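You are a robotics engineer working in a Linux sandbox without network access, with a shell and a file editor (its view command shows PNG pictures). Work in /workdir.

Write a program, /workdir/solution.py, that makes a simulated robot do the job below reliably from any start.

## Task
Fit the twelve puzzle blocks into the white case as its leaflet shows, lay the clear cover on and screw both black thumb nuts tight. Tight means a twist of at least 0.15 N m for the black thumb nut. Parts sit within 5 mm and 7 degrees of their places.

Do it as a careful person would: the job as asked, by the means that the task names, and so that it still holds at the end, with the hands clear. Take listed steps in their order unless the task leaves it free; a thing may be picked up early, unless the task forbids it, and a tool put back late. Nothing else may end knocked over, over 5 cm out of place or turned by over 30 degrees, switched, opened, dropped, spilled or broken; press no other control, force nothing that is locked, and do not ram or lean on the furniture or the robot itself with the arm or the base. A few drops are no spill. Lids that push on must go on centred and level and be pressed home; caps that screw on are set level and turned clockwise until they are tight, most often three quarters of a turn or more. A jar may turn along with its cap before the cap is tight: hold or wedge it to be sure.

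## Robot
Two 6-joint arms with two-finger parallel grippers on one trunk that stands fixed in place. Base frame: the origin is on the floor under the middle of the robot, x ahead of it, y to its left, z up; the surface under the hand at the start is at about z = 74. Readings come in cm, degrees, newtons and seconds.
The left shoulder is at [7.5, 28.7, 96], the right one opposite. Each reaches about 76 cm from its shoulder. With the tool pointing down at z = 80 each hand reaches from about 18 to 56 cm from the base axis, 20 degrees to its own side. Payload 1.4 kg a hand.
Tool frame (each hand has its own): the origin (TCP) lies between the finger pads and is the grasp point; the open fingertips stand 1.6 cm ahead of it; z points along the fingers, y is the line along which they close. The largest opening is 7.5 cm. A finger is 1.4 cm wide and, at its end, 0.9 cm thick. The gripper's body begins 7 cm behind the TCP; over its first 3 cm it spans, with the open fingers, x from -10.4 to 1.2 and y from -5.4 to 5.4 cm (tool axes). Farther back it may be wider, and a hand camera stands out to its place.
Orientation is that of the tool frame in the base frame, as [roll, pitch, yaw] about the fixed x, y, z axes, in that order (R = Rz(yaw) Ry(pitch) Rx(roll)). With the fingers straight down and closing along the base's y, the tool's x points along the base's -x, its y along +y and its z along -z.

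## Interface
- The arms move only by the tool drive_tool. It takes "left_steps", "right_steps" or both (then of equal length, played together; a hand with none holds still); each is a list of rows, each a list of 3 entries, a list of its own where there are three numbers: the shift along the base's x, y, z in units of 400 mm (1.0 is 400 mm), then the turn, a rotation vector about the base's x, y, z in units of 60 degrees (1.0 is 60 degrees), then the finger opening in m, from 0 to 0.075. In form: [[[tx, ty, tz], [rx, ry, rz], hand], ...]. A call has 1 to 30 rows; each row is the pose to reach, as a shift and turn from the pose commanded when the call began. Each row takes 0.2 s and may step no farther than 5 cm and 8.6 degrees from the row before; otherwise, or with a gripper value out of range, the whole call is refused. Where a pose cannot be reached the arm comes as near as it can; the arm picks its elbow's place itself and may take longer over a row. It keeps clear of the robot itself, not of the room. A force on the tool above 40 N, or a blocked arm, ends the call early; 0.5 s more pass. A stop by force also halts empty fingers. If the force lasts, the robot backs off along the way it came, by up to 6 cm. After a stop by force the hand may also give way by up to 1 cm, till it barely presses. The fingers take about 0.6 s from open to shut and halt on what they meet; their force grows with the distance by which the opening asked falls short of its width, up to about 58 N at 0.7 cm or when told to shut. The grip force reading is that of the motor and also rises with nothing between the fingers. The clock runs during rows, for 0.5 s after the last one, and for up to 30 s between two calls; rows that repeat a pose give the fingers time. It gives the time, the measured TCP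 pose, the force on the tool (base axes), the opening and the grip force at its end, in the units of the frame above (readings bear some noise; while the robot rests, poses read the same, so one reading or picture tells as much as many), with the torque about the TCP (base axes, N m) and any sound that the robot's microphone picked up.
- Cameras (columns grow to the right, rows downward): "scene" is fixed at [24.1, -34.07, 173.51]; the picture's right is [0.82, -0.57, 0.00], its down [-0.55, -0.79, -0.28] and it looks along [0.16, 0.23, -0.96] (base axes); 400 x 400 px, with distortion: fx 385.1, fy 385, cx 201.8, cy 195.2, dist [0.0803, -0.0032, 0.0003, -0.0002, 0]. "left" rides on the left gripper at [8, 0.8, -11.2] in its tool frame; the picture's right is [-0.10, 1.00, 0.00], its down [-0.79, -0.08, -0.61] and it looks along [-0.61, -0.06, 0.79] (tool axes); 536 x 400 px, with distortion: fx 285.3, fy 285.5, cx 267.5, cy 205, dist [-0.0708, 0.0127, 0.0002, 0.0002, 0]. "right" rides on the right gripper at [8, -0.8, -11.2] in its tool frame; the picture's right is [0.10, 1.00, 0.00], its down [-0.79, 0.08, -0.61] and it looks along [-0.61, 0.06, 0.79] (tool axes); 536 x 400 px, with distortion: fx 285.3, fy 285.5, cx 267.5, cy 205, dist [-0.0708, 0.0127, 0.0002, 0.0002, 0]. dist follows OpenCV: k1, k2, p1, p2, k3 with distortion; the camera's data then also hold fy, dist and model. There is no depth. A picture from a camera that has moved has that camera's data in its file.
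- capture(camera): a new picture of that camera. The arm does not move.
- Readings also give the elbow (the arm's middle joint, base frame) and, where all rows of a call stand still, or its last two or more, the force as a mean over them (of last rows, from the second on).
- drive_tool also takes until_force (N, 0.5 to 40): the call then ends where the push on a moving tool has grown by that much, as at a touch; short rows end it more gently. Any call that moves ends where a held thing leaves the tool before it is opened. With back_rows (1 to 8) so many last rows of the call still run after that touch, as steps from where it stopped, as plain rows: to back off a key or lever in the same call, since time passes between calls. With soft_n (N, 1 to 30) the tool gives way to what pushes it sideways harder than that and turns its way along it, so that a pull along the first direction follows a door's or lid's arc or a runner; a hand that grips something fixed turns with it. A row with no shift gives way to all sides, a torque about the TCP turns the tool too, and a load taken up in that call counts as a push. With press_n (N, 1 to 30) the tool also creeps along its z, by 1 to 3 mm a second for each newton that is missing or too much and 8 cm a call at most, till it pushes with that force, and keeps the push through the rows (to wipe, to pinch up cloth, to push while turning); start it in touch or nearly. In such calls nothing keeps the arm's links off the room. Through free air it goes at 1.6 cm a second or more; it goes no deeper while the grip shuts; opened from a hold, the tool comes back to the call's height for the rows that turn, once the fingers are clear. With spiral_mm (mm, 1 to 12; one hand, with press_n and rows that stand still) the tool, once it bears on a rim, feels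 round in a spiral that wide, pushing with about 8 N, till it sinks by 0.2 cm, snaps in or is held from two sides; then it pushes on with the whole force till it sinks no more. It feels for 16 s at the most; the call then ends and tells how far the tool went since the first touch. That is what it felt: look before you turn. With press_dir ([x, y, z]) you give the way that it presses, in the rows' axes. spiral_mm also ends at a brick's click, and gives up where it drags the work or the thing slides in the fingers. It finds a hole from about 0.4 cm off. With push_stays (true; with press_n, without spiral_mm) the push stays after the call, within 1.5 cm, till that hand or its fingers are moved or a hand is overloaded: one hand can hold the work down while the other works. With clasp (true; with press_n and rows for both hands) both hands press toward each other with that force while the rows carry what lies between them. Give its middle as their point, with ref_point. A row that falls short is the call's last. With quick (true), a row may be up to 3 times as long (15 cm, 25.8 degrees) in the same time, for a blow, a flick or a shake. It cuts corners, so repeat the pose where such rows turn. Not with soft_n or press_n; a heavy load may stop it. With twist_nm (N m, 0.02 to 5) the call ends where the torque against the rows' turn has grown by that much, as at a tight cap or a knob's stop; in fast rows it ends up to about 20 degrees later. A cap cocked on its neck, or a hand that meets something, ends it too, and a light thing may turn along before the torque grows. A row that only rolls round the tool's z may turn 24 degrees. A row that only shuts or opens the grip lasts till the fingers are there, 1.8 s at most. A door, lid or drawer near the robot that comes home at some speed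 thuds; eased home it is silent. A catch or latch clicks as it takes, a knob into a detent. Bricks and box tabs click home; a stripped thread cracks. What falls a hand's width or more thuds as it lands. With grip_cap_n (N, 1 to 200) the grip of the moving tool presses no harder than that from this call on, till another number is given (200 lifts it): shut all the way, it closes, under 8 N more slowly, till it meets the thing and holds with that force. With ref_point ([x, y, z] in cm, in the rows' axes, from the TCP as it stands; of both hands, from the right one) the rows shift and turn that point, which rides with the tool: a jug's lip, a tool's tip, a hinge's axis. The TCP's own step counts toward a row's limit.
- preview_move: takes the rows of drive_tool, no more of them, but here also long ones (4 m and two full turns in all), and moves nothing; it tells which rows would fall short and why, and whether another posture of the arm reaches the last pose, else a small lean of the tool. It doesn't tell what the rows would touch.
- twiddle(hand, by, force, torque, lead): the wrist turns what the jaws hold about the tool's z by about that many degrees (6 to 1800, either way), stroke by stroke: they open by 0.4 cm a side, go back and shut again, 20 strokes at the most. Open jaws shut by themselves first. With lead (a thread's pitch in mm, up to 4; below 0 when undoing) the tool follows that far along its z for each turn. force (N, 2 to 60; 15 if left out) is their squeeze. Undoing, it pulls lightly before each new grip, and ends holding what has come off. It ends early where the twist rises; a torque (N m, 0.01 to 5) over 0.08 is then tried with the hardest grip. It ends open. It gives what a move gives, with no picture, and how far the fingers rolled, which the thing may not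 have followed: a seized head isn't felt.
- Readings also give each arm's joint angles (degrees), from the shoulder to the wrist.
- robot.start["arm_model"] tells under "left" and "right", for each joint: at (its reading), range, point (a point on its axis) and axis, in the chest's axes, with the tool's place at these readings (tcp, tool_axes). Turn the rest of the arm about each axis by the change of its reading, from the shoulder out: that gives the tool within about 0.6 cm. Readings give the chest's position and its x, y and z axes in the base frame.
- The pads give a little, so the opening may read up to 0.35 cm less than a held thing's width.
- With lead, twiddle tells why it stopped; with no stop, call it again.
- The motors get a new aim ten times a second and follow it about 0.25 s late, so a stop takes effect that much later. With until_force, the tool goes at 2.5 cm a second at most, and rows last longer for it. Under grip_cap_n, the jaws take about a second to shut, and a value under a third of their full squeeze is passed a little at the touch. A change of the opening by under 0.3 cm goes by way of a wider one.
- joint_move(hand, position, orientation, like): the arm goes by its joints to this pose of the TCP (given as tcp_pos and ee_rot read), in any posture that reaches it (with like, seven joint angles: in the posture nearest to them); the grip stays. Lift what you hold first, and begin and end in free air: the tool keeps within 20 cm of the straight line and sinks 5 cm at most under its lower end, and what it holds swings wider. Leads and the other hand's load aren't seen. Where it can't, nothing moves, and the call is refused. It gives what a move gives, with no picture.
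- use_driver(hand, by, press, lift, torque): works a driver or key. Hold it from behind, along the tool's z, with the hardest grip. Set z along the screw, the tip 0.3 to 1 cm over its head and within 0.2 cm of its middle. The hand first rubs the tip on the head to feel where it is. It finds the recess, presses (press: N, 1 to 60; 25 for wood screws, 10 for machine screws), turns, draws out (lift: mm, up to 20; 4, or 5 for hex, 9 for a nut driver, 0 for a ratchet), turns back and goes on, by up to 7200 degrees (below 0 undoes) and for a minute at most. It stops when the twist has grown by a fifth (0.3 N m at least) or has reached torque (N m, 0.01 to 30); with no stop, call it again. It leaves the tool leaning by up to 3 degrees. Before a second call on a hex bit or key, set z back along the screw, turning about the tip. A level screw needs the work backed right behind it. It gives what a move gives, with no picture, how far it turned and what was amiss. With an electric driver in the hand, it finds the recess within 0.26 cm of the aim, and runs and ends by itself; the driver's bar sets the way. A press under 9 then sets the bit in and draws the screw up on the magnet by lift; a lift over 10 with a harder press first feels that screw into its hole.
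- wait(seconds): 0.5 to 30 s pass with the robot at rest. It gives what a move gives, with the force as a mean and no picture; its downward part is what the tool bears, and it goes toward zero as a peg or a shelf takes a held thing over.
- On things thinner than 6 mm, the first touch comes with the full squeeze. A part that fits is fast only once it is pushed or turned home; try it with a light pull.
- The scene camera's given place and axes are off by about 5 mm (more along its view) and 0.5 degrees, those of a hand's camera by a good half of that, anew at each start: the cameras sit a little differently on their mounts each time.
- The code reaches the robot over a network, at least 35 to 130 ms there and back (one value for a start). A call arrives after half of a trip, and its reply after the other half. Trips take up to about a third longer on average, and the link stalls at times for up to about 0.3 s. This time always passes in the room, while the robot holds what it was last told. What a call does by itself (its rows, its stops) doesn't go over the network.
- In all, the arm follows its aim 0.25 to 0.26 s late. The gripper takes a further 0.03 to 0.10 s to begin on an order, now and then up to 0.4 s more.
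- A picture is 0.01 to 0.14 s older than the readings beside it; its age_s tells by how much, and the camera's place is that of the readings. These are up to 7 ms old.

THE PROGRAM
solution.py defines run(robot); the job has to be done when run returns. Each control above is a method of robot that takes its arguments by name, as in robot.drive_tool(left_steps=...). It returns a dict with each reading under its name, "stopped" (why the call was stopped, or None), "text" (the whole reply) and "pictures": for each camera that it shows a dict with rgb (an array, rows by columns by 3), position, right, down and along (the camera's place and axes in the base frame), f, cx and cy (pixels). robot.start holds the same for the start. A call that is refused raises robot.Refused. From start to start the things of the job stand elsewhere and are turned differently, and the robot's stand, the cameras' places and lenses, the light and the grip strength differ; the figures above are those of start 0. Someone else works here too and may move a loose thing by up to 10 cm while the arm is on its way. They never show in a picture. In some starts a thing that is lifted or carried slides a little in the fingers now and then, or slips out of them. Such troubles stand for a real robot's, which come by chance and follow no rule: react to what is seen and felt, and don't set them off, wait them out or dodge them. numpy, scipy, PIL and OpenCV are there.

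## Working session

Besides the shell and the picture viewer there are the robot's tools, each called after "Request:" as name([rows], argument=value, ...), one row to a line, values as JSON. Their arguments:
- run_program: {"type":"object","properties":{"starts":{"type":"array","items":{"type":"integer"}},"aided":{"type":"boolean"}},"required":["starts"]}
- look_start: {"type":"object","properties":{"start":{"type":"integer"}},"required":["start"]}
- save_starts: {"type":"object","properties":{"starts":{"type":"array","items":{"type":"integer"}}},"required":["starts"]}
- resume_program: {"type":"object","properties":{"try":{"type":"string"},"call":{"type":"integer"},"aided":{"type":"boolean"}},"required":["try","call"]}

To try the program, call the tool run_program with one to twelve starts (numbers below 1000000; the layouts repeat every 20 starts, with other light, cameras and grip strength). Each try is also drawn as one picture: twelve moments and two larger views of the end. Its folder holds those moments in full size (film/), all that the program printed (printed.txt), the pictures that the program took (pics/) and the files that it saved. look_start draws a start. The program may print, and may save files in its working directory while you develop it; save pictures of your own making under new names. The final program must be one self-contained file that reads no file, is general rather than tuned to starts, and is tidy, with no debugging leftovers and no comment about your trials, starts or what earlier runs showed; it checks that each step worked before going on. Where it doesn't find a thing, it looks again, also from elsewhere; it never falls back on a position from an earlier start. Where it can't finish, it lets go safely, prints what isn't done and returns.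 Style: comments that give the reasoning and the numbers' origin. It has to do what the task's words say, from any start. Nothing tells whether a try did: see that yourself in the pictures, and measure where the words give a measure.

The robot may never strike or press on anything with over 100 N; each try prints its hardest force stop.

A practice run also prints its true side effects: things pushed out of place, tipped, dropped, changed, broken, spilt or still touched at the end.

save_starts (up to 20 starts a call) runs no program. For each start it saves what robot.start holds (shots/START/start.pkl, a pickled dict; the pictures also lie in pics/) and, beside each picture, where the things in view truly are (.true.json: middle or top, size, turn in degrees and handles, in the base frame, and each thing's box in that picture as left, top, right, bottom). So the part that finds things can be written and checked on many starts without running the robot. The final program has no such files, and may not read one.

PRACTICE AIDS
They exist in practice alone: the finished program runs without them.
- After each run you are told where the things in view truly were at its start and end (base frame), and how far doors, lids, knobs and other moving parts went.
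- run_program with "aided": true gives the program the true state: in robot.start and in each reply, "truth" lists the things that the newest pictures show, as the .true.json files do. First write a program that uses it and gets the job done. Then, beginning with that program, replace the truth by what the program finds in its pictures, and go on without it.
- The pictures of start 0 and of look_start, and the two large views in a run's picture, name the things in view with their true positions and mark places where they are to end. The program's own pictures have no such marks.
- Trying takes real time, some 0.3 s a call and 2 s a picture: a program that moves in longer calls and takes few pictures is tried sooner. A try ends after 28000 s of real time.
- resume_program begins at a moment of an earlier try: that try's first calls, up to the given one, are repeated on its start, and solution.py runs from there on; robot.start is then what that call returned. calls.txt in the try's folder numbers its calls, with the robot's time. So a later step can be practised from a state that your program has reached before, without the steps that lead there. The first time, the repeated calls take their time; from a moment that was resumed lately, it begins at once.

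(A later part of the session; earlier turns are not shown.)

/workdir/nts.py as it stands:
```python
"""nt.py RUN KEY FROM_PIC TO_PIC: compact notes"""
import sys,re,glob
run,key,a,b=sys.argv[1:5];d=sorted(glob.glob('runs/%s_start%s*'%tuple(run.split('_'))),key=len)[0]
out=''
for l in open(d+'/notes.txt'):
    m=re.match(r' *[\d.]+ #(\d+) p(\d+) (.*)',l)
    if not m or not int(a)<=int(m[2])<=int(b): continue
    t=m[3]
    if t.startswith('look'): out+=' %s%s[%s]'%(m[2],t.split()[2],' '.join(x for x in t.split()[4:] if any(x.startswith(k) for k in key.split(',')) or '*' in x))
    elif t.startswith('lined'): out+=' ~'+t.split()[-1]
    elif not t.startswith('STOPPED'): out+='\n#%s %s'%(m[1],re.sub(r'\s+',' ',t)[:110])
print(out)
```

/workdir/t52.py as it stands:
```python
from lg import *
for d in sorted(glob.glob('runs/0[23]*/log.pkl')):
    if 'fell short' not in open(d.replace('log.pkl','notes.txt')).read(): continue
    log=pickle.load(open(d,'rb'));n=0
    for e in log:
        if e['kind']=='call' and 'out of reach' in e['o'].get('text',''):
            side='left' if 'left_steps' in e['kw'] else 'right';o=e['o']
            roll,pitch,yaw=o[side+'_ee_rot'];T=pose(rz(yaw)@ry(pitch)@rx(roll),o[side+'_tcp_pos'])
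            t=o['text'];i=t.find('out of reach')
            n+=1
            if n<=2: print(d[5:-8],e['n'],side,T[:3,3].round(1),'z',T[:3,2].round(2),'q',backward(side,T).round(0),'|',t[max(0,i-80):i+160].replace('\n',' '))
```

Request:
run_program(starts=[1,2,9,51,55,7])

```text
start 1: the program ran to its end; ended at 619 s after 246 calls; force stops 0; side effects: none; picture: runs/040_start1/film.png
truly, at the start (base frame, cm): puzzle case middle [38.0, -4.9, 75.9], turned -86.0 degrees; straight puzzle block middle [52.2, 26.4, 74.9], turned -7.0 degrees; squat puzzle block middle [32.4, 20.7, 74.9], turned 3.0 degrees; branched puzzle block middle [51.2, -28.6, 74.9], turned -112.0 degrees; corner puzzle block middle [31.6, -35.8, 74.9], turned 151.0 degrees; elbow puzzle block middle [59.5, -32.8, 74.9], turned 149.0 degrees; cross puzzle block middle [44.3, 25.7, 74.9], turned -69.0 degrees; forked puzzle block middle [31.5, -25.5, 74.9], turned 160.0 degrees; zigzag puzzle block middle [42.0, 15.7, 74.9], turned -37.0 degrees; arch puzzle block middle [43.4, -21.6, 74.9], turned -39.0 degrees; hammer puzzle block middle [50.7, 14.9, 74.9], turned -139.0 degrees; stair puzzle block middle [68.2, 23.8, 74.9], turned 62.0 degrees; stepped puzzle block middle [44.6, -30.7, 74.9], turned 95.0 degrees; window cover middle [51.5, -6.0, 75.1], turned -90.0 degrees; black thumb nut middle [30.2, 12.0, 74.7], turned 20.0 degrees; black thumb nut middle [32.0, 27.1, 74.7], turned 17.0 degrees
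truly, at the end (base frame, cm): puzzle case middle [38.0, -4.7, 75.9], turned -86.0 degrees; straight puzzle block middle [38.3, 2.5, 75.4], turned 95.0 degrees; squat puzzle block middle [32.4, 20.7, 74.9], turned 3.0 degrees; branched puzzle block middle [51.2, -28.6, 74.9], turned -112.0 degrees; corner puzzle block middle [31.6, -35.8, 74.9], turned 151.0 degrees; elbow puzzle block middle [59.5, -32.8, 74.9], turned 149.0 degrees; cross puzzle block middle [44.3, 25.7, 74.9], turned -69.0 degrees; forked puzzle block middle [52.4, -21.5, 74.9], turned -179.0 degrees; zigzag puzzle block middle [42.0, 15.7, 74.9], turned -37.0 degrees; arch puzzle block middle [43.3, -21.4, 74.9], turned -39.0 degrees; hammer puzzle block middle [50.7, 14.9, 74.9], turned -140.0 degrees; stepped puzzle block middle [44.6, -30.7, 74.9], turned 95.0 degrees; window cover middle [51.5, -6.0, 75.1], turned -90.0 degrees; black thumb nut middle [30.2, 12.0, 74.7], turned 20.0 degrees; black thumb nut middle [32.0, 27.1, 74.7], turned 17.0 degrees; brass thumb nut middle [36.5, -43.5, 74.7], turned 0.0 degrees
after drags toppled False
Held up, as the I is not where it was.
Held up, as the I is not where it was.
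Held up, as the I is not where it was.
Held up, as the right arm fell short.
Held up, as the right arm fell short.
Held up, as the right arm fell short.
Held up, as the right arm fell short.
TOPPLE 1 -24; gripped 1.38; TOPPLE 2 -24; gripped 1.65; TOPPLE lie; RIGHT I 99 None; RIGHT I 88 None; RIGHT I 90 ('right', 32); RIGHT I 90 ('right', 32); RIGHT I 90 None; RIGHT I 92 None; RIGHT I 95 ('right', 32); RIGHT I 92 ('right', 32); RIGHT I 92 None; gripped 4.59; RIGHT I 89 ('right', -24); gripped 1.64; RIGHT I 90 ('right', 42); gripped 1.39; gripped 1.38;
sim 619 real 751 cpu 218 pics 98

start 2: the program ran to its end; ended at 350 s after 147 calls; force stops 0; side effects: none; picture: runs/040_start2/film.png
truly, at the start (base frame, cm): puzzle case middle [34.9, 4.5, 75.9], turned -91.0 degrees; straight puzzle block middle [53.5, 32.7, 74.9], turned -69.0 degrees; squat puzzle block middle [43.5, 32.1, 74.9], turned -97.0 degrees; branched puzzle block middle [48.3, -23.4, 74.9], turned 157.0 degrees; corner puzzle block middle [34.9, -26.0, 74.9], turned 159.0 degrees; elbow puzzle block middle [60.2, -22.9, 74.9], turned 17.0 degrees; cross puzzle block middle [63.0, 30.5, 74.9], turned 155.0 degrees; forked puzzle block middle [31.6, -18.2, 74.9], turned -4.0 degrees; zigzag puzzle block middle [32.8, 36.8, 74.9], turned 9.0 degrees; arch puzzle block middle [51.4, -10.9, 74.9], turned 51.0 degrees; hammer puzzle block middle [46.0, 23.4, 74.9], turned 82.0 degrees; stair puzzle block middle [36.8, 24.2, 74.9], turned -60.0 degrees; stepped puzzle block middle [39.9, -12.9, 74.9], turned -145.0 degrees; window cover middle [50.7, 5.8, 75.1], turned -84.0 degrees; black thumb nut middle [55.3, 26.4, 74.7], turned 151.0 degrees; black thumb nut middle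 [29.4, 21.9, 74.7], turned 14.0 degrees
truly, at the end (base frame, cm): puzzle case middle [34.9, 4.6, 75.9], turned -91.0 degrees; straight puzzle block middle [35.9, 11.6, 75.4], turned 90.0 degrees; squat puzzle block middle [43.5, 32.1, 74.9], turned -97.0 degrees; branched puzzle block middle [48.3, -23.4, 74.9], turned 156.0 degrees; corner puzzle block middle [34.9, -26.0, 74.9], turned 159.0 degrees; elbow puzzle block middle [60.2, -22.9, 74.9], turned 17.0 degrees; cross puzzle block middle [63.0, 30.5, 74.9], turned 155.0 degrees; forked puzzle block middle [31.6, -18.2, 74.9], turned -4.0 degrees; zigzag puzzle block middle [32.8, 36.8, 74.9], turned 9.0 degrees; arch puzzle block middle [51.4, -10.9, 74.9], turned 51.0 degrees; hammer puzzle block middle [46.0, 23.4, 74.9], turned 82.0 degrees; stair puzzle block middle [36.8, 24.2, 74.9], turned -60.0 degrees; stepped puzzle block middle [39.9, -12.9, 74.9], turned -145.0 degrees; window cover middle [50.7, 5.8, 75.1], turned -84.0 degrees; black thumb nut middle [55.3, 26.4, 74.7], turned 151.0 degrees; black thumb nut middle [29.4, 21.9, 74.7], turned 14.0 degrees
after drags toppled False
Held up, as the I is not where it was.
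TOPPLE 1 42; gripped 1.39; TOPPLE 2 -24; gripped 1.65; TOPPLE lie; RIGHT I 90 ('right', -24); gripped 1.67; RIGHT I 90 ('right', -24); gripped 1.40; gripped 1.40;
sim 350 real 488 cpu 113 pics 57

start 9: the program ran to its end; ended at 302 s after 133 calls; force stops 0; side effects: none; picture: runs/040_start9/film.png
truly, at the start (base frame, cm): puzzle case middle [30.6, -0.4, 75.9], turned -94.0 degrees; straight puzzle block middle [44.2, 30.0, 74.9], turned 116.0 degrees; squat puzzle block middle [24.1, 26.4, 74.9], turned -78.0 degrees; branched puzzle block middle [50.6, -29.6, 74.9], turned -98.0 degrees; corner puzzle block middle [42.7, -29.9, 74.9], turned 1.0 degrees; elbow puzzle block middle [61.4, -30.3, 74.9], turned 169.0 degrees; cross puzzle block middle [40.0, 22.5, 74.9], turned 100.0 degrees; forked puzzle block middle [49.2, -19.3, 74.9], turned 46.0 degrees; zigzag puzzle block middle [31.3, 25.5, 74.9], turned 87.0 degrees; arch puzzle block middle [34.0, -28.3, 74.9], turned 163.0 degrees; hammer puzzle block middle [46.3, 14.7, 74.9], turned -76.0 degrees; stair puzzle block middle [23.6, 17.7, 74.9], turned 130.0 degrees; stepped puzzle block middle [34.8, -18.4, 74.9], turned -160.0 degrees; window cover middle [45.9, -1.9, 75.1], turned -87.0 degrees; black thumb nut middle [35.1, 17.0, 74.7], turned -94.0 degrees; black thumb nut middle [49.7, 22.4, 74.7], turned -9.0 degrees
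truly, at the end (base frame, cm): puzzle case middle [30.7, -0.3, 75.9], turned -94.0 degrees; straight puzzle block middle [32.0, 6.7, 75.4], turned 86.0 degrees; squat puzzle block middle [24.1, 26.4, 74.9], turned -78.0 degrees; branched puzzle block middle [50.6, -29.6, 74.9], turned -98.0 degrees; corner puzzle block middle [42.7, -29.9, 74.9], turned 1.0 degrees; elbow puzzle block middle [61.4, -30.3, 74.9], turned 169.0 degrees; cross puzzle block middle [40.0, 22.5, 74.9], turned 100.0 degrees; forked puzzle block middle [49.2, -19.3, 74.9], turned 46.0 degrees; zigzag puzzle block middle [31.3, 25.5, 74.9], turned 87.0 degrees; arch puzzle block middle [34.0, -28.3, 74.9], turned 163.0 degrees; hammer puzzle block middle [46.3, 14.7, 74.9], turned -76.0 degrees; stair puzzle block middle [23.6, 17.7, 74.9], turned 130.0 degrees; stepped puzzle block middle [34.8, -18.4, 74.9], turned -160.0 degrees; window cover middle [45.9, -1.9, 75.1], turned -87.0 degrees; black thumb nut middle [35.1, 17.0, 74.7], turned -94.0 degrees; black thumb nut middle [49.7, 22.4, 74.7], turned -9.0 degrees
after drags toppled False
TOPPLE 1 42; gripped 1.37; TOPPLE 2 -24; gripped 1.64; RIGHT I 89 ('left', 42); gripped 1.66; RIGHT I 90 ('left', -24); gripped 1.42; gripped 1.38;
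sim 302 real 436 cpu 95 pics 50

start 51: the program ran to its end; ended at 431 s after 178 calls; force stops 0; side effects: none; picture: runs/040_start51/film.png
truly, at the start (base frame, cm): puzzle case middle [38.6, -0.8, 75.9], turned -89.0 degrees; straight puzzle block middle [69.7, 30.4, 74.9], turned -46.0 degrees; squat puzzle block middle [53.4, 16.7, 74.9], turned -3.0 degrees; branched puzzle block middle [55.2, -20.6, 74.9], turned 121.0 degrees; corner puzzle block middle [44.4, -30.9, 74.9], turned 16.0 degrees; elbow puzzle block middle [75.2, -25.5, 74.9], turned -92.0 degrees; cross puzzle block middle [36.5, 22.1, 74.9], turned -55.0 degrees; forked puzzle block middle [39.8, -17.2, 74.9], turned -178.0 degrees; zigzag puzzle block middle [45.8, 17.2, 74.9], turned 99.0 degrees; arch puzzle block middle [36.9, -24.1, 74.9], turned 97.0 degrees; hammer puzzle block middle [47.0, 24.7, 74.9], turned -100.0 degrees; stair puzzle block middle [36.9, 31.8, 74.9], turned -157.0 degrees; stepped puzzle block middle [47.0, -18.1, 74.9], turned 61.0 degrees; window cover middle [53.6, 0.5, 75.1], turned -82.0 degrees; black thumb nut middle [56.6, 26.1, 74.7], turned -98.0 degrees; black thumb nut middle [43.9, 33.5, 74.7], turned 135.0 degrees
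truly, at the end (base frame, cm): puzzle case middle [38.6, -0.6, 75.9], turned -89.0 degrees; straight puzzle block middle [39.3, 6.7, 75.4], turned 91.0 degrees; squat puzzle block middle [53.4, 16.7, 74.9], turned -3.0 degrees; branched puzzle block middle [55.2, -20.6, 74.9], turned 121.0 degrees; corner puzzle block middle [44.4, -30.9, 74.9], turned 16.0 degrees; elbow puzzle block middle [75.2, -25.5, 74.9], turned -92.0 degrees; cross puzzle block middle [36.5, 22.1, 74.9], turned -55.0 degrees; forked puzzle block middle [39.8, -17.2, 74.9], turned -178.0 degrees; zigzag puzzle block middle [46.9, 20.0, 74.9], turned 99.0 degrees; arch puzzle block middle [36.9, -24.1, 74.9], turned 97.0 degrees; hammer puzzle block middle [47.0, 24.7, 74.9], turned -100.0 degrees; stair puzzle block middle [36.9, 31.8, 74.9], turned -157.0 degrees; stepped puzzle block middle [46.5, -17.9, 74.9], turned 58.0 degrees; window cover middle [53.6, 0.5, 75.1], turned -82.0 degrees; black thumb nut middle [56.6, 26.1, 74.7], turned -98.0 degrees; black thumb nut middle [43.9, 33.5, 74.7], turned 135.0 degrees
after drags toppled False
TOPPLE 1 42; gripped 1.35; TOPPLE 2 -24; gripped 1.62; RIGHT I 94 ('right', -24); gripped 1.67; RIGHT I 90 ('right', -24); gripped 1.39; gripped 1.36;
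sim 431 real 517 cpu 116 pics 66

start 55: the program ran to its end; ended at 620 s after 255 calls; force stops 0; side effects: none; picture: runs/040_start55/film.png
truly, at the start (base frame, cm): puzzle case middle [42.9, 4.6, 75.9], turned -85.0 degrees; straight puzzle block middle [72.5, 31.1, 74.9], turned -21.0 degrees; squat puzzle block middle [37.8, 37.0, 74.9], turned -111.0 degrees; branched puzzle block middle [53.8, -17.8, 74.9], turned 25.0 degrees; corner puzzle block middle [36.8, -20.9, 74.9], turned -178.0 degrees; elbow puzzle block middle [67.4, -26.1, 74.9], turned 87.0 degrees; cross puzzle block middle [41.0, 28.5, 74.9], turned -153.0 degrees; forked puzzle block middle [37.5, -11.0, 74.9], turned 84.0 degrees; zigzag puzzle block middle [51.3, 35.4, 74.9], turned 119.0 degrees; arch puzzle block middle [44.4, -15.5, 74.9], turned -85.0 degrees; hammer puzzle block middle [59.5, 33.0, 74.9], turned 67.0 degrees; stair puzzle block middle [49.5, 22.8, 74.9], turned -79.0 degrees; stepped puzzle block middle [44.9, -26.4, 74.9], turned 41.0 degrees; window cover middle [57.6, 3.1, 75.1], turned -90.0 degrees; black thumb nut middle [32.1, 4.3, 74.7], turned 138.0 degrees; black thumb nut middle [34.6, 21.1, 74.7], turned 55.0 degrees
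truly, at the end (base frame, cm): puzzle case middle [42.8, 4.7, 75.9], turned -85.0 degrees; straight puzzle block middle [43.0, 12.0, 75.4], turned 95.0 degrees; squat puzzle block middle [37.8, 37.0, 74.9], turned -111.0 degrees; branched puzzle block middle [53.8, -17.8, 74.9], turned 25.0 degrees; corner puzzle block middle [36.8, -20.9, 74.9], turned -178.0 degrees; elbow puzzle block middle [67.4, -26.1, 74.9], turned 87.0 degrees; cross puzzle block middle [41.0, 28.5, 74.9], turned -153.0 degrees; forked puzzle block middle [37.5, -11.0, 74.9], turned 84.0 degrees; zigzag puzzle block middle [51.3, 35.4, 74.9], turned 119.0 degrees; arch puzzle block middle [44.4, -15.5, 74.9], turned -85.0 degrees; hammer puzzle block middle [59.5, 33.0, 74.9], turned 67.0 degrees; stair puzzle block middle [49.5, 22.8, 74.9], turned -79.0 degrees; stepped puzzle block middle [44.9, -26.4, 74.9], turned 41.0 degrees; window cover middle [57.6, 3.1, 75.1], turned -90.0 degrees; black thumb nut middle [32.1, 4.3, 74.7], turned 138.0 degrees; black thumb nut middle [34.6, 21.1, 74.7], turned 55.0 degrees
after drags toppled False
Held up, as the fingers did not get down round the I.
Held up, as the left arm fell short.
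TOPPLE 1 42; gripped 1.41; TOPPLE 2 -24; gripped 1.67; RIGHT I 92 ('left', -24); RIGHT I 88 ('left', 42); gripped 1.68; RIGHT I 86 ('left', 32); gripped 1.69; RIGHT I 90 ('right', -24); gripped 1.41; gripped 1.38; gripped 1.37;
sim 620 real 693 cpu 179 pics 95

start 7: the program ran to its end; ended at 330 s after 150 calls; force stops 0; side effects: none; picture: runs/040_start7/film.png
truly, at the start (base frame, cm): puzzle case middle [36.6, -2.3, 75.9], turned 83.0 degrees; straight puzzle block middle [60.8, 30.5, 74.9], turned 86.0 degrees; squat puzzle block middle [29.4, 19.4, 74.9], turned -52.0 degrees; branched puzzle block middle [55.1, -22.4, 74.9], turned -91.0 degrees; corner puzzle block middle [41.2, -32.8, 74.9], turned -95.0 degrees; elbow puzzle block middle [42.0, -24.1, 74.9], turned 20.0 degrees; cross puzzle block middle [34.9, 26.6, 74.9], turned -164.0 degrees; forked puzzle block middle [32.8, -24.8, 74.9], turned -174.0 degrees; zigzag puzzle block middle [50.4, 16.2, 74.9], turned 67.0 degrees; arch puzzle block middle [34.3, -36.9, 74.9], turned 178.0 degrees; hammer puzzle block middle [66.4, 24.0, 74.9], turned 156.0 degrees; stair puzzle block middle [51.5, 24.3, 74.9], turned 144.0 degrees; stepped puzzle block middle [49.0, -32.6, 74.9], turned 53.0 degrees; window cover middle [50.7, -5.7, 75.1], turned -92.0 degrees; black thumb nut middle [33.3, 12.9, 74.7], turned 114.0 degrees; black thumb nut middle [40.2, 18.6, 74.7], turned -10.0 degrees
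truly, at the end (base frame, cm): puzzle case middle [36.6, -2.3, 75.9], turned 83.0 degrees; straight puzzle block middle [38.3, 4.6, 75.4], turned -97.0 degrees; squat puzzle block middle [29.4, 19.4, 74.9], turned -52.0 degrees; branched puzzle block middle [55.1, -22.4, 74.9], turned -91.0 degrees; corner puzzle block middle [41.2, -32.8, 74.9], turned -95.0 degrees; elbow puzzle block middle [42.0, -24.1, 74.9], turned 20.0 degrees; cross puzzle block middle [34.9, 26.6, 74.9], turned -164.0 degrees; forked puzzle block middle [32.8, -24.8, 74.9], turned -174.0 degrees; zigzag puzzle block middle [50.4, 16.2, 74.9], turned 67.0 degrees; arch puzzle block middle [34.3, -36.9, 74.9], turned 178.0 degrees; hammer puzzle block middle [66.4, 24.0, 74.9], turned 156.0 degrees; stair puzzle block middle [51.5, 24.4, 74.9], turned 144.0 degrees; stepped puzzle block middle [49.0, -32.6, 74.9], turned 53.0 degrees; window cover middle [50.7, -5.7, 75.1], turned -92.0 degrees; black thumb nut middle [33.3, 12.9, 74.7], turned 114.0 degrees; black thumb nut middle [40.2, 18.6, 74.7], turned -10.0 degrees
after drags toppled False
Held up, as the I is not where it was.
Held up, as the I lies on another face.
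TOPPLE 1 42; TOPPLE 1 42; gripped 1.38; TOPPLE 2 -24; gripped 1.67; TOPPLE lie; gripped 1.64; RIGHT I 90 ('right', -24); gripped 1.66; RIGHT I 90 ('left', -24); gripped 1.39; gripped 1.39;
sim 330 real 425 cpu 87 pics 56
```

```bash
cd /workdir; cp final_037.py solution.py; sed -i 's#runs/0\[23\]\*/log.pkl#runs/040*/log.pkl#; s/n<=2/n<=4/; s/t\[max(0,i-80):i+160\]/t[i+50:i+135]/' t52.py; OMP_NUM_THREADS=1 python3 t52.py; python3 nts.py 040_55 I 33 84 | grep -v stances | cut -c1-150 | tail -n +8 | head -40; python3 nts.py 040_1 I 26 60 | grep -v stances | cut -c1-170 | head -24
```

```text
040_start1 114 right [ 28.6 -31.5  81.6] z [ 0.46  0.28 -0.85] q [-13. -10. 157.   9. -22. -39.] | w 1 (row 1: the arm would meet the robot's body; short by 1.9 cm and 3.0 degrees) rig
040_start1 116 right [ 28.6 -31.5  81.6] z [ 0.46  0.28 -0.85] q [-13. -10. 157.   9. -22. -39.] | w 2 (row 2: the arm would meet the robot's body; short by 0.3 cm and 3.0 degrees) rig
040_start1 152 right [ 27.5 -32.1  81.7] z [ 0.46  0.27 -0.85] q [-18. -11. 157.  11. -23. -28.] | w 14 (row 14: the arm would meet the robot's body; short by 0.2 cm and 4.0 degrees) r
040_start1 154 right [ 27.5 -32.1  81.7] z [ 0.46  0.27 -0.85] q [-18. -11. 157.  11. -23. -28.] | w 1 (row 1: the arm would meet the robot's body; short by 0.1 cm and 4.0 degrees) rig
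040_start55 136 left [29.8 26.6 82.6] z [ 0.55 -0.38 -0.74] q [  4. -15. 163.  -3.  25.  28.] | w 4 (row 4: the arm would meet the robot's body; short by 0.8 cm and 0.0 degrees) rig
#117 lower [0.59 0.17 7.33]
#117 TROUBLE the fingers did not get down round the I 47l[I:100/71] 48l[I:100/47] 49l[I:100/51] 50l[I:100/47]
#125 fallen I [36.83 25.03 74.81] lean 88 [-0.56 -0.83] 6528.0 6708.0
#125 RIGHT I 88 ('left', 42) 51l[I:100/44] 52l[I:100/38] ~1.94 53l[I:100/38] ~0.49
#132 down [-0.03 -0.3 -0.4 ]
#133 gripped 1.68 54l[I:100/14]
#136 TROUBLE the left arm fell short 55l[I:100/14] 56l[I:90/10] 57l[I*86/46] 58l[I*100/22] 59l[I:36/36] 60l[I:50/44]
#151 fallen I [34.46 22.79 74.8 ] lean 86 [0.39 0.92] 6537.0 6727.0
#151 RIGHT I 86 ('left', 32) 61l[I:100/45] 62l[I:100/40] ~0.88
#156 down [ 0.34 0.2 -0.86]
#157 gripped 1.69 63l[I:100/13] 64l[I:100/14] 65l[I:100/28]
#167 RIGHT I 90 ('right', -24) 66r[I:89/55] 67r[I:97/85] ~2.50 68r[I:96/85] ~0.83
#175 down [ 0.24 -0.2 0.51]
#176 gripped 1.41 69r[I:94/74] 70r[I:100/45] 71r[I:100/42]
#186 MOVE I left w 1.5 yaw 270 tilt 32 [51.14 16.81] 72l[I:100/37] 73l[I:100/60] ~1.49 74l[I:100/59] ~1.51
#194 down [-1.46 -0.7 0.83]
#195 gripped 1.38 75l[I:100/32] 76l[I:100/32] 77l[I:100/35]
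#204 MOVE I left w 1.5 yaw 270 tilt 0 None 78l[I:100/65] 79l[I:100/73] ~1.68 80l[I:100/73] ~0.91
#211 down [0.13 0.16 1.86]
#212 gripped 1.37 81l[I:100/37] 82l[I:100/37] 83l[I:100/37] ~0.86 84l[I:100/37] ~0.93
 26r[I:52/69] 27r[I:55/52] 28r[I:54/50] 29r[I:100/26]
#73 MOVE I right w 1.5 yaw 270 tilt 12 None 30r[I*90/42] 31r[I:52/78]
#77 TROUBLE the I is not where it was 32r[I:52/71] 33r[I:56/50] 34r[I:30/33] 35r[I:56/51] 36r[I:56/50] 37r[I:56/50] 38r[I:57/54]
#91 fallen I [ 33.17 -28.56 75.04] lean 99 [ 0.5 -0.85] 7251.0 7467.0
#91 RIGHT I 99 None
#91 MOVE I right w 0 yaw 15 tilt 12 drag [-3.37 -0.94 -0. ] 39r[I:100/60] 40r[I:100/84]
#95 TROUBLE the I is not where it was 41r[I:94/58]
#97 RIGHT I 88 None
#97 MOVE I right w 0 yaw 0 tilt 12 drag [-3.5 -0.02 -0. ] 42r[I:100/78] 43r[I:100/90] ~0.79
#102 down [ 1.1 0.12 -0.78]
#103 dragged [ 4.22 -0.48 -2.36] [1. 0.6 1.2] 44r[I:83/48] 45r[I:70/31] 46r[I*90/22] 47r[I*88/42]
#111 fallen I [ 31.23 -30.24 74.89] lean 90 [-0.53 0.85] 6242.0 6296.0
#111 RIGHT I 90 ('right', 32) 48r[I:97/39]
#114 TROUBLE the right arm fell short 49r[I:97/39]
#115 RIGHT I 90 ('right', 32)
#116 TROUBLE the right arm fell short 50r[I:97/39]
#117 RIGHT I 90 None
#117 MOVE I right w 0 yaw 65 tilt 12 drag [-1.44 -3.19 -0. ] 51r[I:98/65] 52r[I:88/95] ~3.10 53r[I:89/92] ~0.28
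#124 down [-0.12 -0.16 1.16]
#125 dragged [13.24 18.89 1.28] [0.4 4.5 4.2] 54r[I:0/50] 55r[I*100/27] 56r[I:100/30] 57r[I*88/52]
#133 fallen I [ 30.84 -30.95 74.89] lean 92 [-0.48 0.88] 6870.0 7074.0
#133 RIGHT I 92 None
#133 MOVE I right w 0 yaw 63 tilt 12 drag [-1.55 -3.14 -0. ] 58r[I:94/78] 59r[I:88/103] ~1.45 60r[I:91/102] ~2.11
```

```bash
cd /workdir; ls; ls s x runs | head -150; wc -l s/*; cat build.sh
```

```text
__pycache__
an1.py
an10.py
an11.py
an12.py
an13.py
an14.py
an2.py
an3.py
an4.py
an5.py
an5b.py
an6.py
an7.py
an8.py
an9.py
bench.pkl
build.sh
dbg.py
dev.py
e41.py
e42.py
e43.py
e44.py
e45.py
e46.py
e47.py
e48.py
e49.py
ed.py
fin.py
final_031.py
final_033.py
final_037.py
fing.pkl
lg.py
mkstate.py
mock.py
mont.py
mt.py
nts.py
o1.txt
o2.txt
pics
rows.pkl
runs
s
s_bak0
s_bak1
s_bak10
s_bak11
s_bak12
s_bak13
s_bak14
s_bak15
s_bak16
s_bak2
s_bak3
s_bak4
s_bak5
s_bak6
s_bak7
s_bak8
s_bak9
shots
solution.py
src
start0
t1.py
t10.py
t11.py
t12.py
t13.py
t14.py
t15.py
t16.py
t17.py
t18.py
t19.py
t1b.py
t2.py
t20.py
t21.py
t22.py
t23.py
t24.py
t25.py
t26.py
t27.py
t28.py
t29.py
t3.py
t30.py
t31.py
t32.py
t33.py
t34.py
t35.py
t36.py
t37.py
t38.py
t39.py
t3b.py
t4.py
t40.py
t41.py
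t42.py
t43.py
t44.py
t45.py
t46.py
t47.py
t48.py
t49.py
t5.py
t50.py
t51.py
t52.py
t53.py
t54.py
t55.py
t56.py
t57.py
t58.py
t59.py
t6.py
t60.py
t61.py
t7.py
t8.py
t9.py
tape.pkl
tr.py
v
x
runs:
003_start0
004_start0
005_start0
005_start6
005_start9
006_start0
006_start1
006_start10
006_start13
006_start3
006_start6
006_start8
006_start9
007_start0
007_start1
007_start11
007_start19
007_start2
007_start3
007_start4
007_start5
007_start6
007_start7
007_start8
007_start9
008_start0
008_start10
008_start9
009_start0
009_start9
010_start1
010_start17
010_start9
011_start9
012_start9
013_start9
014_start0
014_start1
014_start27
014_start9
015_start0
016_start0
017_start0
018_start23
018_start24
018_start25
018_start26
018_start28
018_start31
018_start32
018_start33
018_start35
018_start36
018_start37
018_start39
019_start15
019_start25
019_start31
019_start35
020_start0
020_start1
020_start10
020_start2
020_start6
020_start7
021_start0
021_start1
021_start10
021_start2
021_start6
021_start7
022_start40
022_start43
022_start44
022_start45
022_start48
022_start51
022_start52
022_start53
022_start55
022_start56
022_start57
022_start59
023_start1
023_start2
023_start6
023_start7
024_start55
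024_start56
025_start2
025_start55
025_start56
025_start6
026_start1
026_start6
026_start7
027_start45
027_start48
027_start53
027_start57
027_start64
027_start69
027_start72
027_start74
027_start75
027_start76
027_start78
027_start79
028_start53
029_start53
029_start69
029_start75
029_start78
030_start80
030_start81
030_start82
030_start83
030_start85
030_start86
030_start87
030_start90
030_start91
030_start93
030_start95
030_start98
031_start100
031_start101
031_start104
031_start106
031_start108
031_start109
031_start112
031_start114
031_start115
031_start116
031_start117
031_start119
032_start102
032_start103
032_start105
032_start106
032_start107
032_start110
032_start111
032_start113
032_start118
032_start124
032_start126
032_start135
   171 s/a_geom.py
   232 s/b_shapes.py
   393 s/c_vision.py
   457 s/d_world.py
   187 s/e_arm.py
   473 s/f_plan.py
   368 s/g_job.py
   233 s/h_job.py
  2514 total
#!/bin/bash
# build.sh [experiment.py...]: solution.py = parts + wrapper + experiments; without arguments the final file
cd /workdir
if [ -n "$1" ]; then cat s/?_*.py dev.py "$@" > solution.py
else cat s/?_*.py | grep -vE '^\s*(note\(|note_|dump\()' | sed -e :a -e '/^\n*$/{$d;N;ba' -e '}' > solution.py; fi
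python3 -m py_compile solution.py && wc -l solution.py
```

```bash
cd /workdir; cat s/e_arm*
```

```text
# ---------------------------------------------------------------------------------------- arms

# Friction holds a joint up to 0.4 degrees off its aim and lets go with a jump, so small corrections
# only hunt. But a landing repeats to about 0.5 mm if all joints come from the same side, and if it
# comes down at 2 mm a row; it then ends 3.3 mm high. All this was measured in free air.
WIND_UP = np.array([0.5, -1, -1.5, 1, 0.7, 0.7])
USUAL_LEAD = np.array([0, 0, -0.33, 0, 0, 0])


class Trouble(Exception):
    """A step did not work out as planned. Its weight is how many of the step's tries that uses up."""
    weight = 1


class Stopped(Trouble):
    """The robot ended a move early. That may have been a knock, which is not to be repeated often."""
    weight = 4


class Exhausted(Trouble):
    """A long search or a long series of tries was in vain."""
    weight = 8


class Arm:
    """One arm: its readings, what it was last told, and how far the readings are from the truth."""

    # Spread of the errors: each joint's zero, the sag of the links under their weight, the pose of
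    # the shoulder and of the gripper, and last what these miss in the present posture.
    SPREAD = np.r_[[3.0] * 6, [0.7] * 4, [0.3] * 3, [0.007] * 3, [0.25] * 3, [0.005] * 3,
                   [0.06] * 3, [0.002] * 3]

    def __init__(self, robot, side):
        self.robot, self.side = robot, side
        self.errors = np.zeros(len(self.SPREAD))
        self.slot = self.bench_blueness = None
        self.balked = []        # tool poses that it could not get to, or no farther than
        self.read(robot.start)
        self.q_seen, self.commanded, self.lead = self.q, self.read_pose, USUAL_LEAD
        self.aimed_opening = float(np.clip(self.opening, 0, 7.5))
        camera = read_camera(robot.capture(camera=side)['pictures'][side])
        self.mount = self.told_mount = inverse(self.read_pose) @ camera

    def read(self, reply):
        roll, pitch, yaw = reply[self.side + '_ee_rot']
        self.read_pose = pose(rz(yaw) @ ry(pitch) @ rx(roll), reply[self.side + '_tcp_pos'])
        self.q = backward(self.side, self.read_pose)
        self.opening = reply[self.side + '_grip_width']
        note_force = self.force = np.array(reply[self.side + '_ft_force'])
        note_moment = self.moment = np.array(reply[self.side + '_moment'])

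    def adapt_to(self, views):
        """Finds how the camera sits on the hand, and how the bench looks in its colour cast."""
        self.mount = fit_mount(views, self.told_mount)
        bench = grid(np.arange(33, 53), np.arange(-26, 27), [TABLE])[:, :, 0]
        samples = []
        for view in views:
            view.hide_hand()
            camera = self.true_pose(view.q, self.errors) @ self.mount
            pixels = view.project(apply(inverse(camera), bench))
            samples.append(sample(view.blueness(), pixels)[view.labels_at(pixels) == BENCH])
        # The case, the cover and the leaflet are all bluer than the bench.
        self.bench_blueness = np.percentile(np.concatenate(samples), 30)

    @staticmethod
    def joint_errors(q, errors):
        upper, fore, wrist = np.sin(link_angles(q))
        return errors[:6] + [0, errors[6] * upper + errors[7] * fore, errors[8] * fore,
                             errors[9] * wrist, 0, 0]

    def mountings(self, errors):
        """The errors of the chain's foot and of its end, as poses to multiply it with."""
        shoulder = pose(np.eye(3), SHOULDERS[self.side])
        return nudged(shoulder, errors[10:16]) @ inverse(shoulder), nudged(np.eye(4), errors[16:22])

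    def true_pose(self, q, errors):
        foot, end = self.mountings(errors)
        return nudged(foot @ forward(self.side, q + self.joint_errors(q, errors)) @ end, errors[22:])

    @property
    def pose(self):
        return self.true_pose(self.q, self.errors)

    def joints_for(self, T):
        """The joint readings at which the tool is truly at T."""
        foot, end = self.mountings(self.errors)
        true = backward(self.side, inverse(foot) @ nudged(T, -self.errors[22:]) @ inverse(end))
        return true - self.joint_errors(true - self.errors[:6], self.errors)

    def picture(self):
        return View(self.robot.capture(camera=self.side)['pictures'][self.side], self)

    @property
    def aim(self):
        return backward(self.side, self.commanded)

    def play(self, aims, opening=None, **options):
        """Commands a list of joint angles, a row each."""
        if min(map(joint_margin, aims)) < min(0, joint_margin(self.aim) - 0.1):
            raise Trouble('the %s arm does not reach that far' % self.side)
        if opening is not None:
            self.aimed_opening = float(np.clip(opening, 0, 7.5))
        poses = [self.commanded]
        for q in aims:
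            start, twist = poses[-1], gap(poses[-1], forward(self.side, q))
            # A row may step 5 cm and 8.6 degrees at most.
            n = int(max(np.linalg.norm(twist[:3]) / 4.8, np.degrees(np.linalg.norm(twist[3:])) / 8.3)) + 1
            poses += [nudged(start, twist * (k + 1) / n) for k in range(n)]
        while len(poses) > 1:
            # A rotation vector tells the way round only for less than half a turn.
            turned = np.cumsum([angle_between(a, b) for a, b in zip(poses, poses[1:31])])
            steps = [gap(self.commanded, T) for T in poses[1:1 + np.sum(turned < 175)]]
            rows = [[(step[:3] / 40).tolist(), (np.degrees(step[3:]) / 60).tolist(),
                     self.aimed_opening / 100] for step in steps]
            try:
                reply = self.robot.drive_tool(**{self.side + '_steps': rows}, **options)
            except self.robot.Refused as refusal:
                raise Trouble('a move was refused (%s)' % refusal) from refusal
            self.read(reply)
            poses = poses[len(rows):]
            self.commanded = poses[0]
            if reply['stopped'] or 'out of reach' in reply['text']:
                self.commanded = self.read_pose
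                if reply['stopped']:
                    raise Stopped('the %s arm was stopped (%s)' % (self.side, reply['stopped']))
                self.balked.append(self.pose)
                raise Trouble('the %s arm fell short' % self.side)

    def follow(self, path, opening=None, **options):
        """Drives through joint angles, and rests at the last."""
        self.play([*path, path[-1]], opening, **options)

    def line_to(self, T, step=1.0, start=None):
        """Joint readings that take the tool to T along a straight line, step cm apart."""
        start = self.pose if start is None else start
        twist = gap(start, T)
        n = int(max(np.linalg.norm(twist[:3]), np.degrees(np.linalg.norm(twist[3:])) / 3) / step) + 1
        return [self.joints_for(nudged(start, twist * (k + 1) / n)) for k in range(n)]

    def slide(self, T, step):
        self.follow(self.line_to(T, step))

    def rise(self, height):
        """Goes straight up or, at the end of its reach, as far back as well as that takes."""
        back = unit((SHOULDERS[self.side] - self.pose[:3, 3]) * [1, 1, 0])
        tops = [shifted(self.pose, height * UP + k * back) for k in np.arange(0, 4, 0.3)]
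        self.slide(next((T for T in tops if joint_margin(self.joints_for(T)) > 1), tops[0]), 0.7)

    def swing(self, T, opening=None):
        self.follow(joint_line(self.side, self.q, self.joints_for(T)), opening)

    def land(self, T):
        """Comes down the last centimetre to a pose in free air, and learns from what it misses."""
        top = shifted(nudged(T, self.lead), UP)
        q = self.joints_for(top)
        self.follow([q + WIND_UP] * 3 + [q] + self.line_to(shifted(top, -UP), 0.2, top))
        self.lead = self.lead + 0.6 * gap(self.pose, T)

    def lower(self, T, step=0.2):
        """Goes on from a landing, with the joints kept as taut as they are."""
        self.follow(self.line_to(nudged(T, self.lead), step, self.true_pose(self.aim, self.errors)))

    def shake(self, radius):
        """Circles and twists about its aim, to free what has caught on an edge."""
        T = self.true_pose(self.aim, self.errors)
        self.follow([self.joints_for(nudged(T, size * radius * np.array(
            [np.cos(k), np.sin(k), 0, 0, 0, 0.1 * np.sin(0.6 * k)])))
            for k, size in enumerate(np.interp(range(20), (0, 3, 12, 19), (0.4, 1, 1, 0)))])

    def turn(self, path, twist):
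        """Follows a path; True if it was ended by the twist growing that much."""
        try:
            self.follow(path, twist_nm=twist)
        except Stopped as stop:
            if 'torque' in str(stop):
                return True
            raise
        return False

    def miss(self, T, points):
        """How far sideways some points on the tool are from where they would be at T."""
        return np.linalg.norm((apply(T, points) - apply(self.pose, points))[:, :2], axis=1).max()

    def grip(self, opening):
        self.play([self.aim], opening)
```

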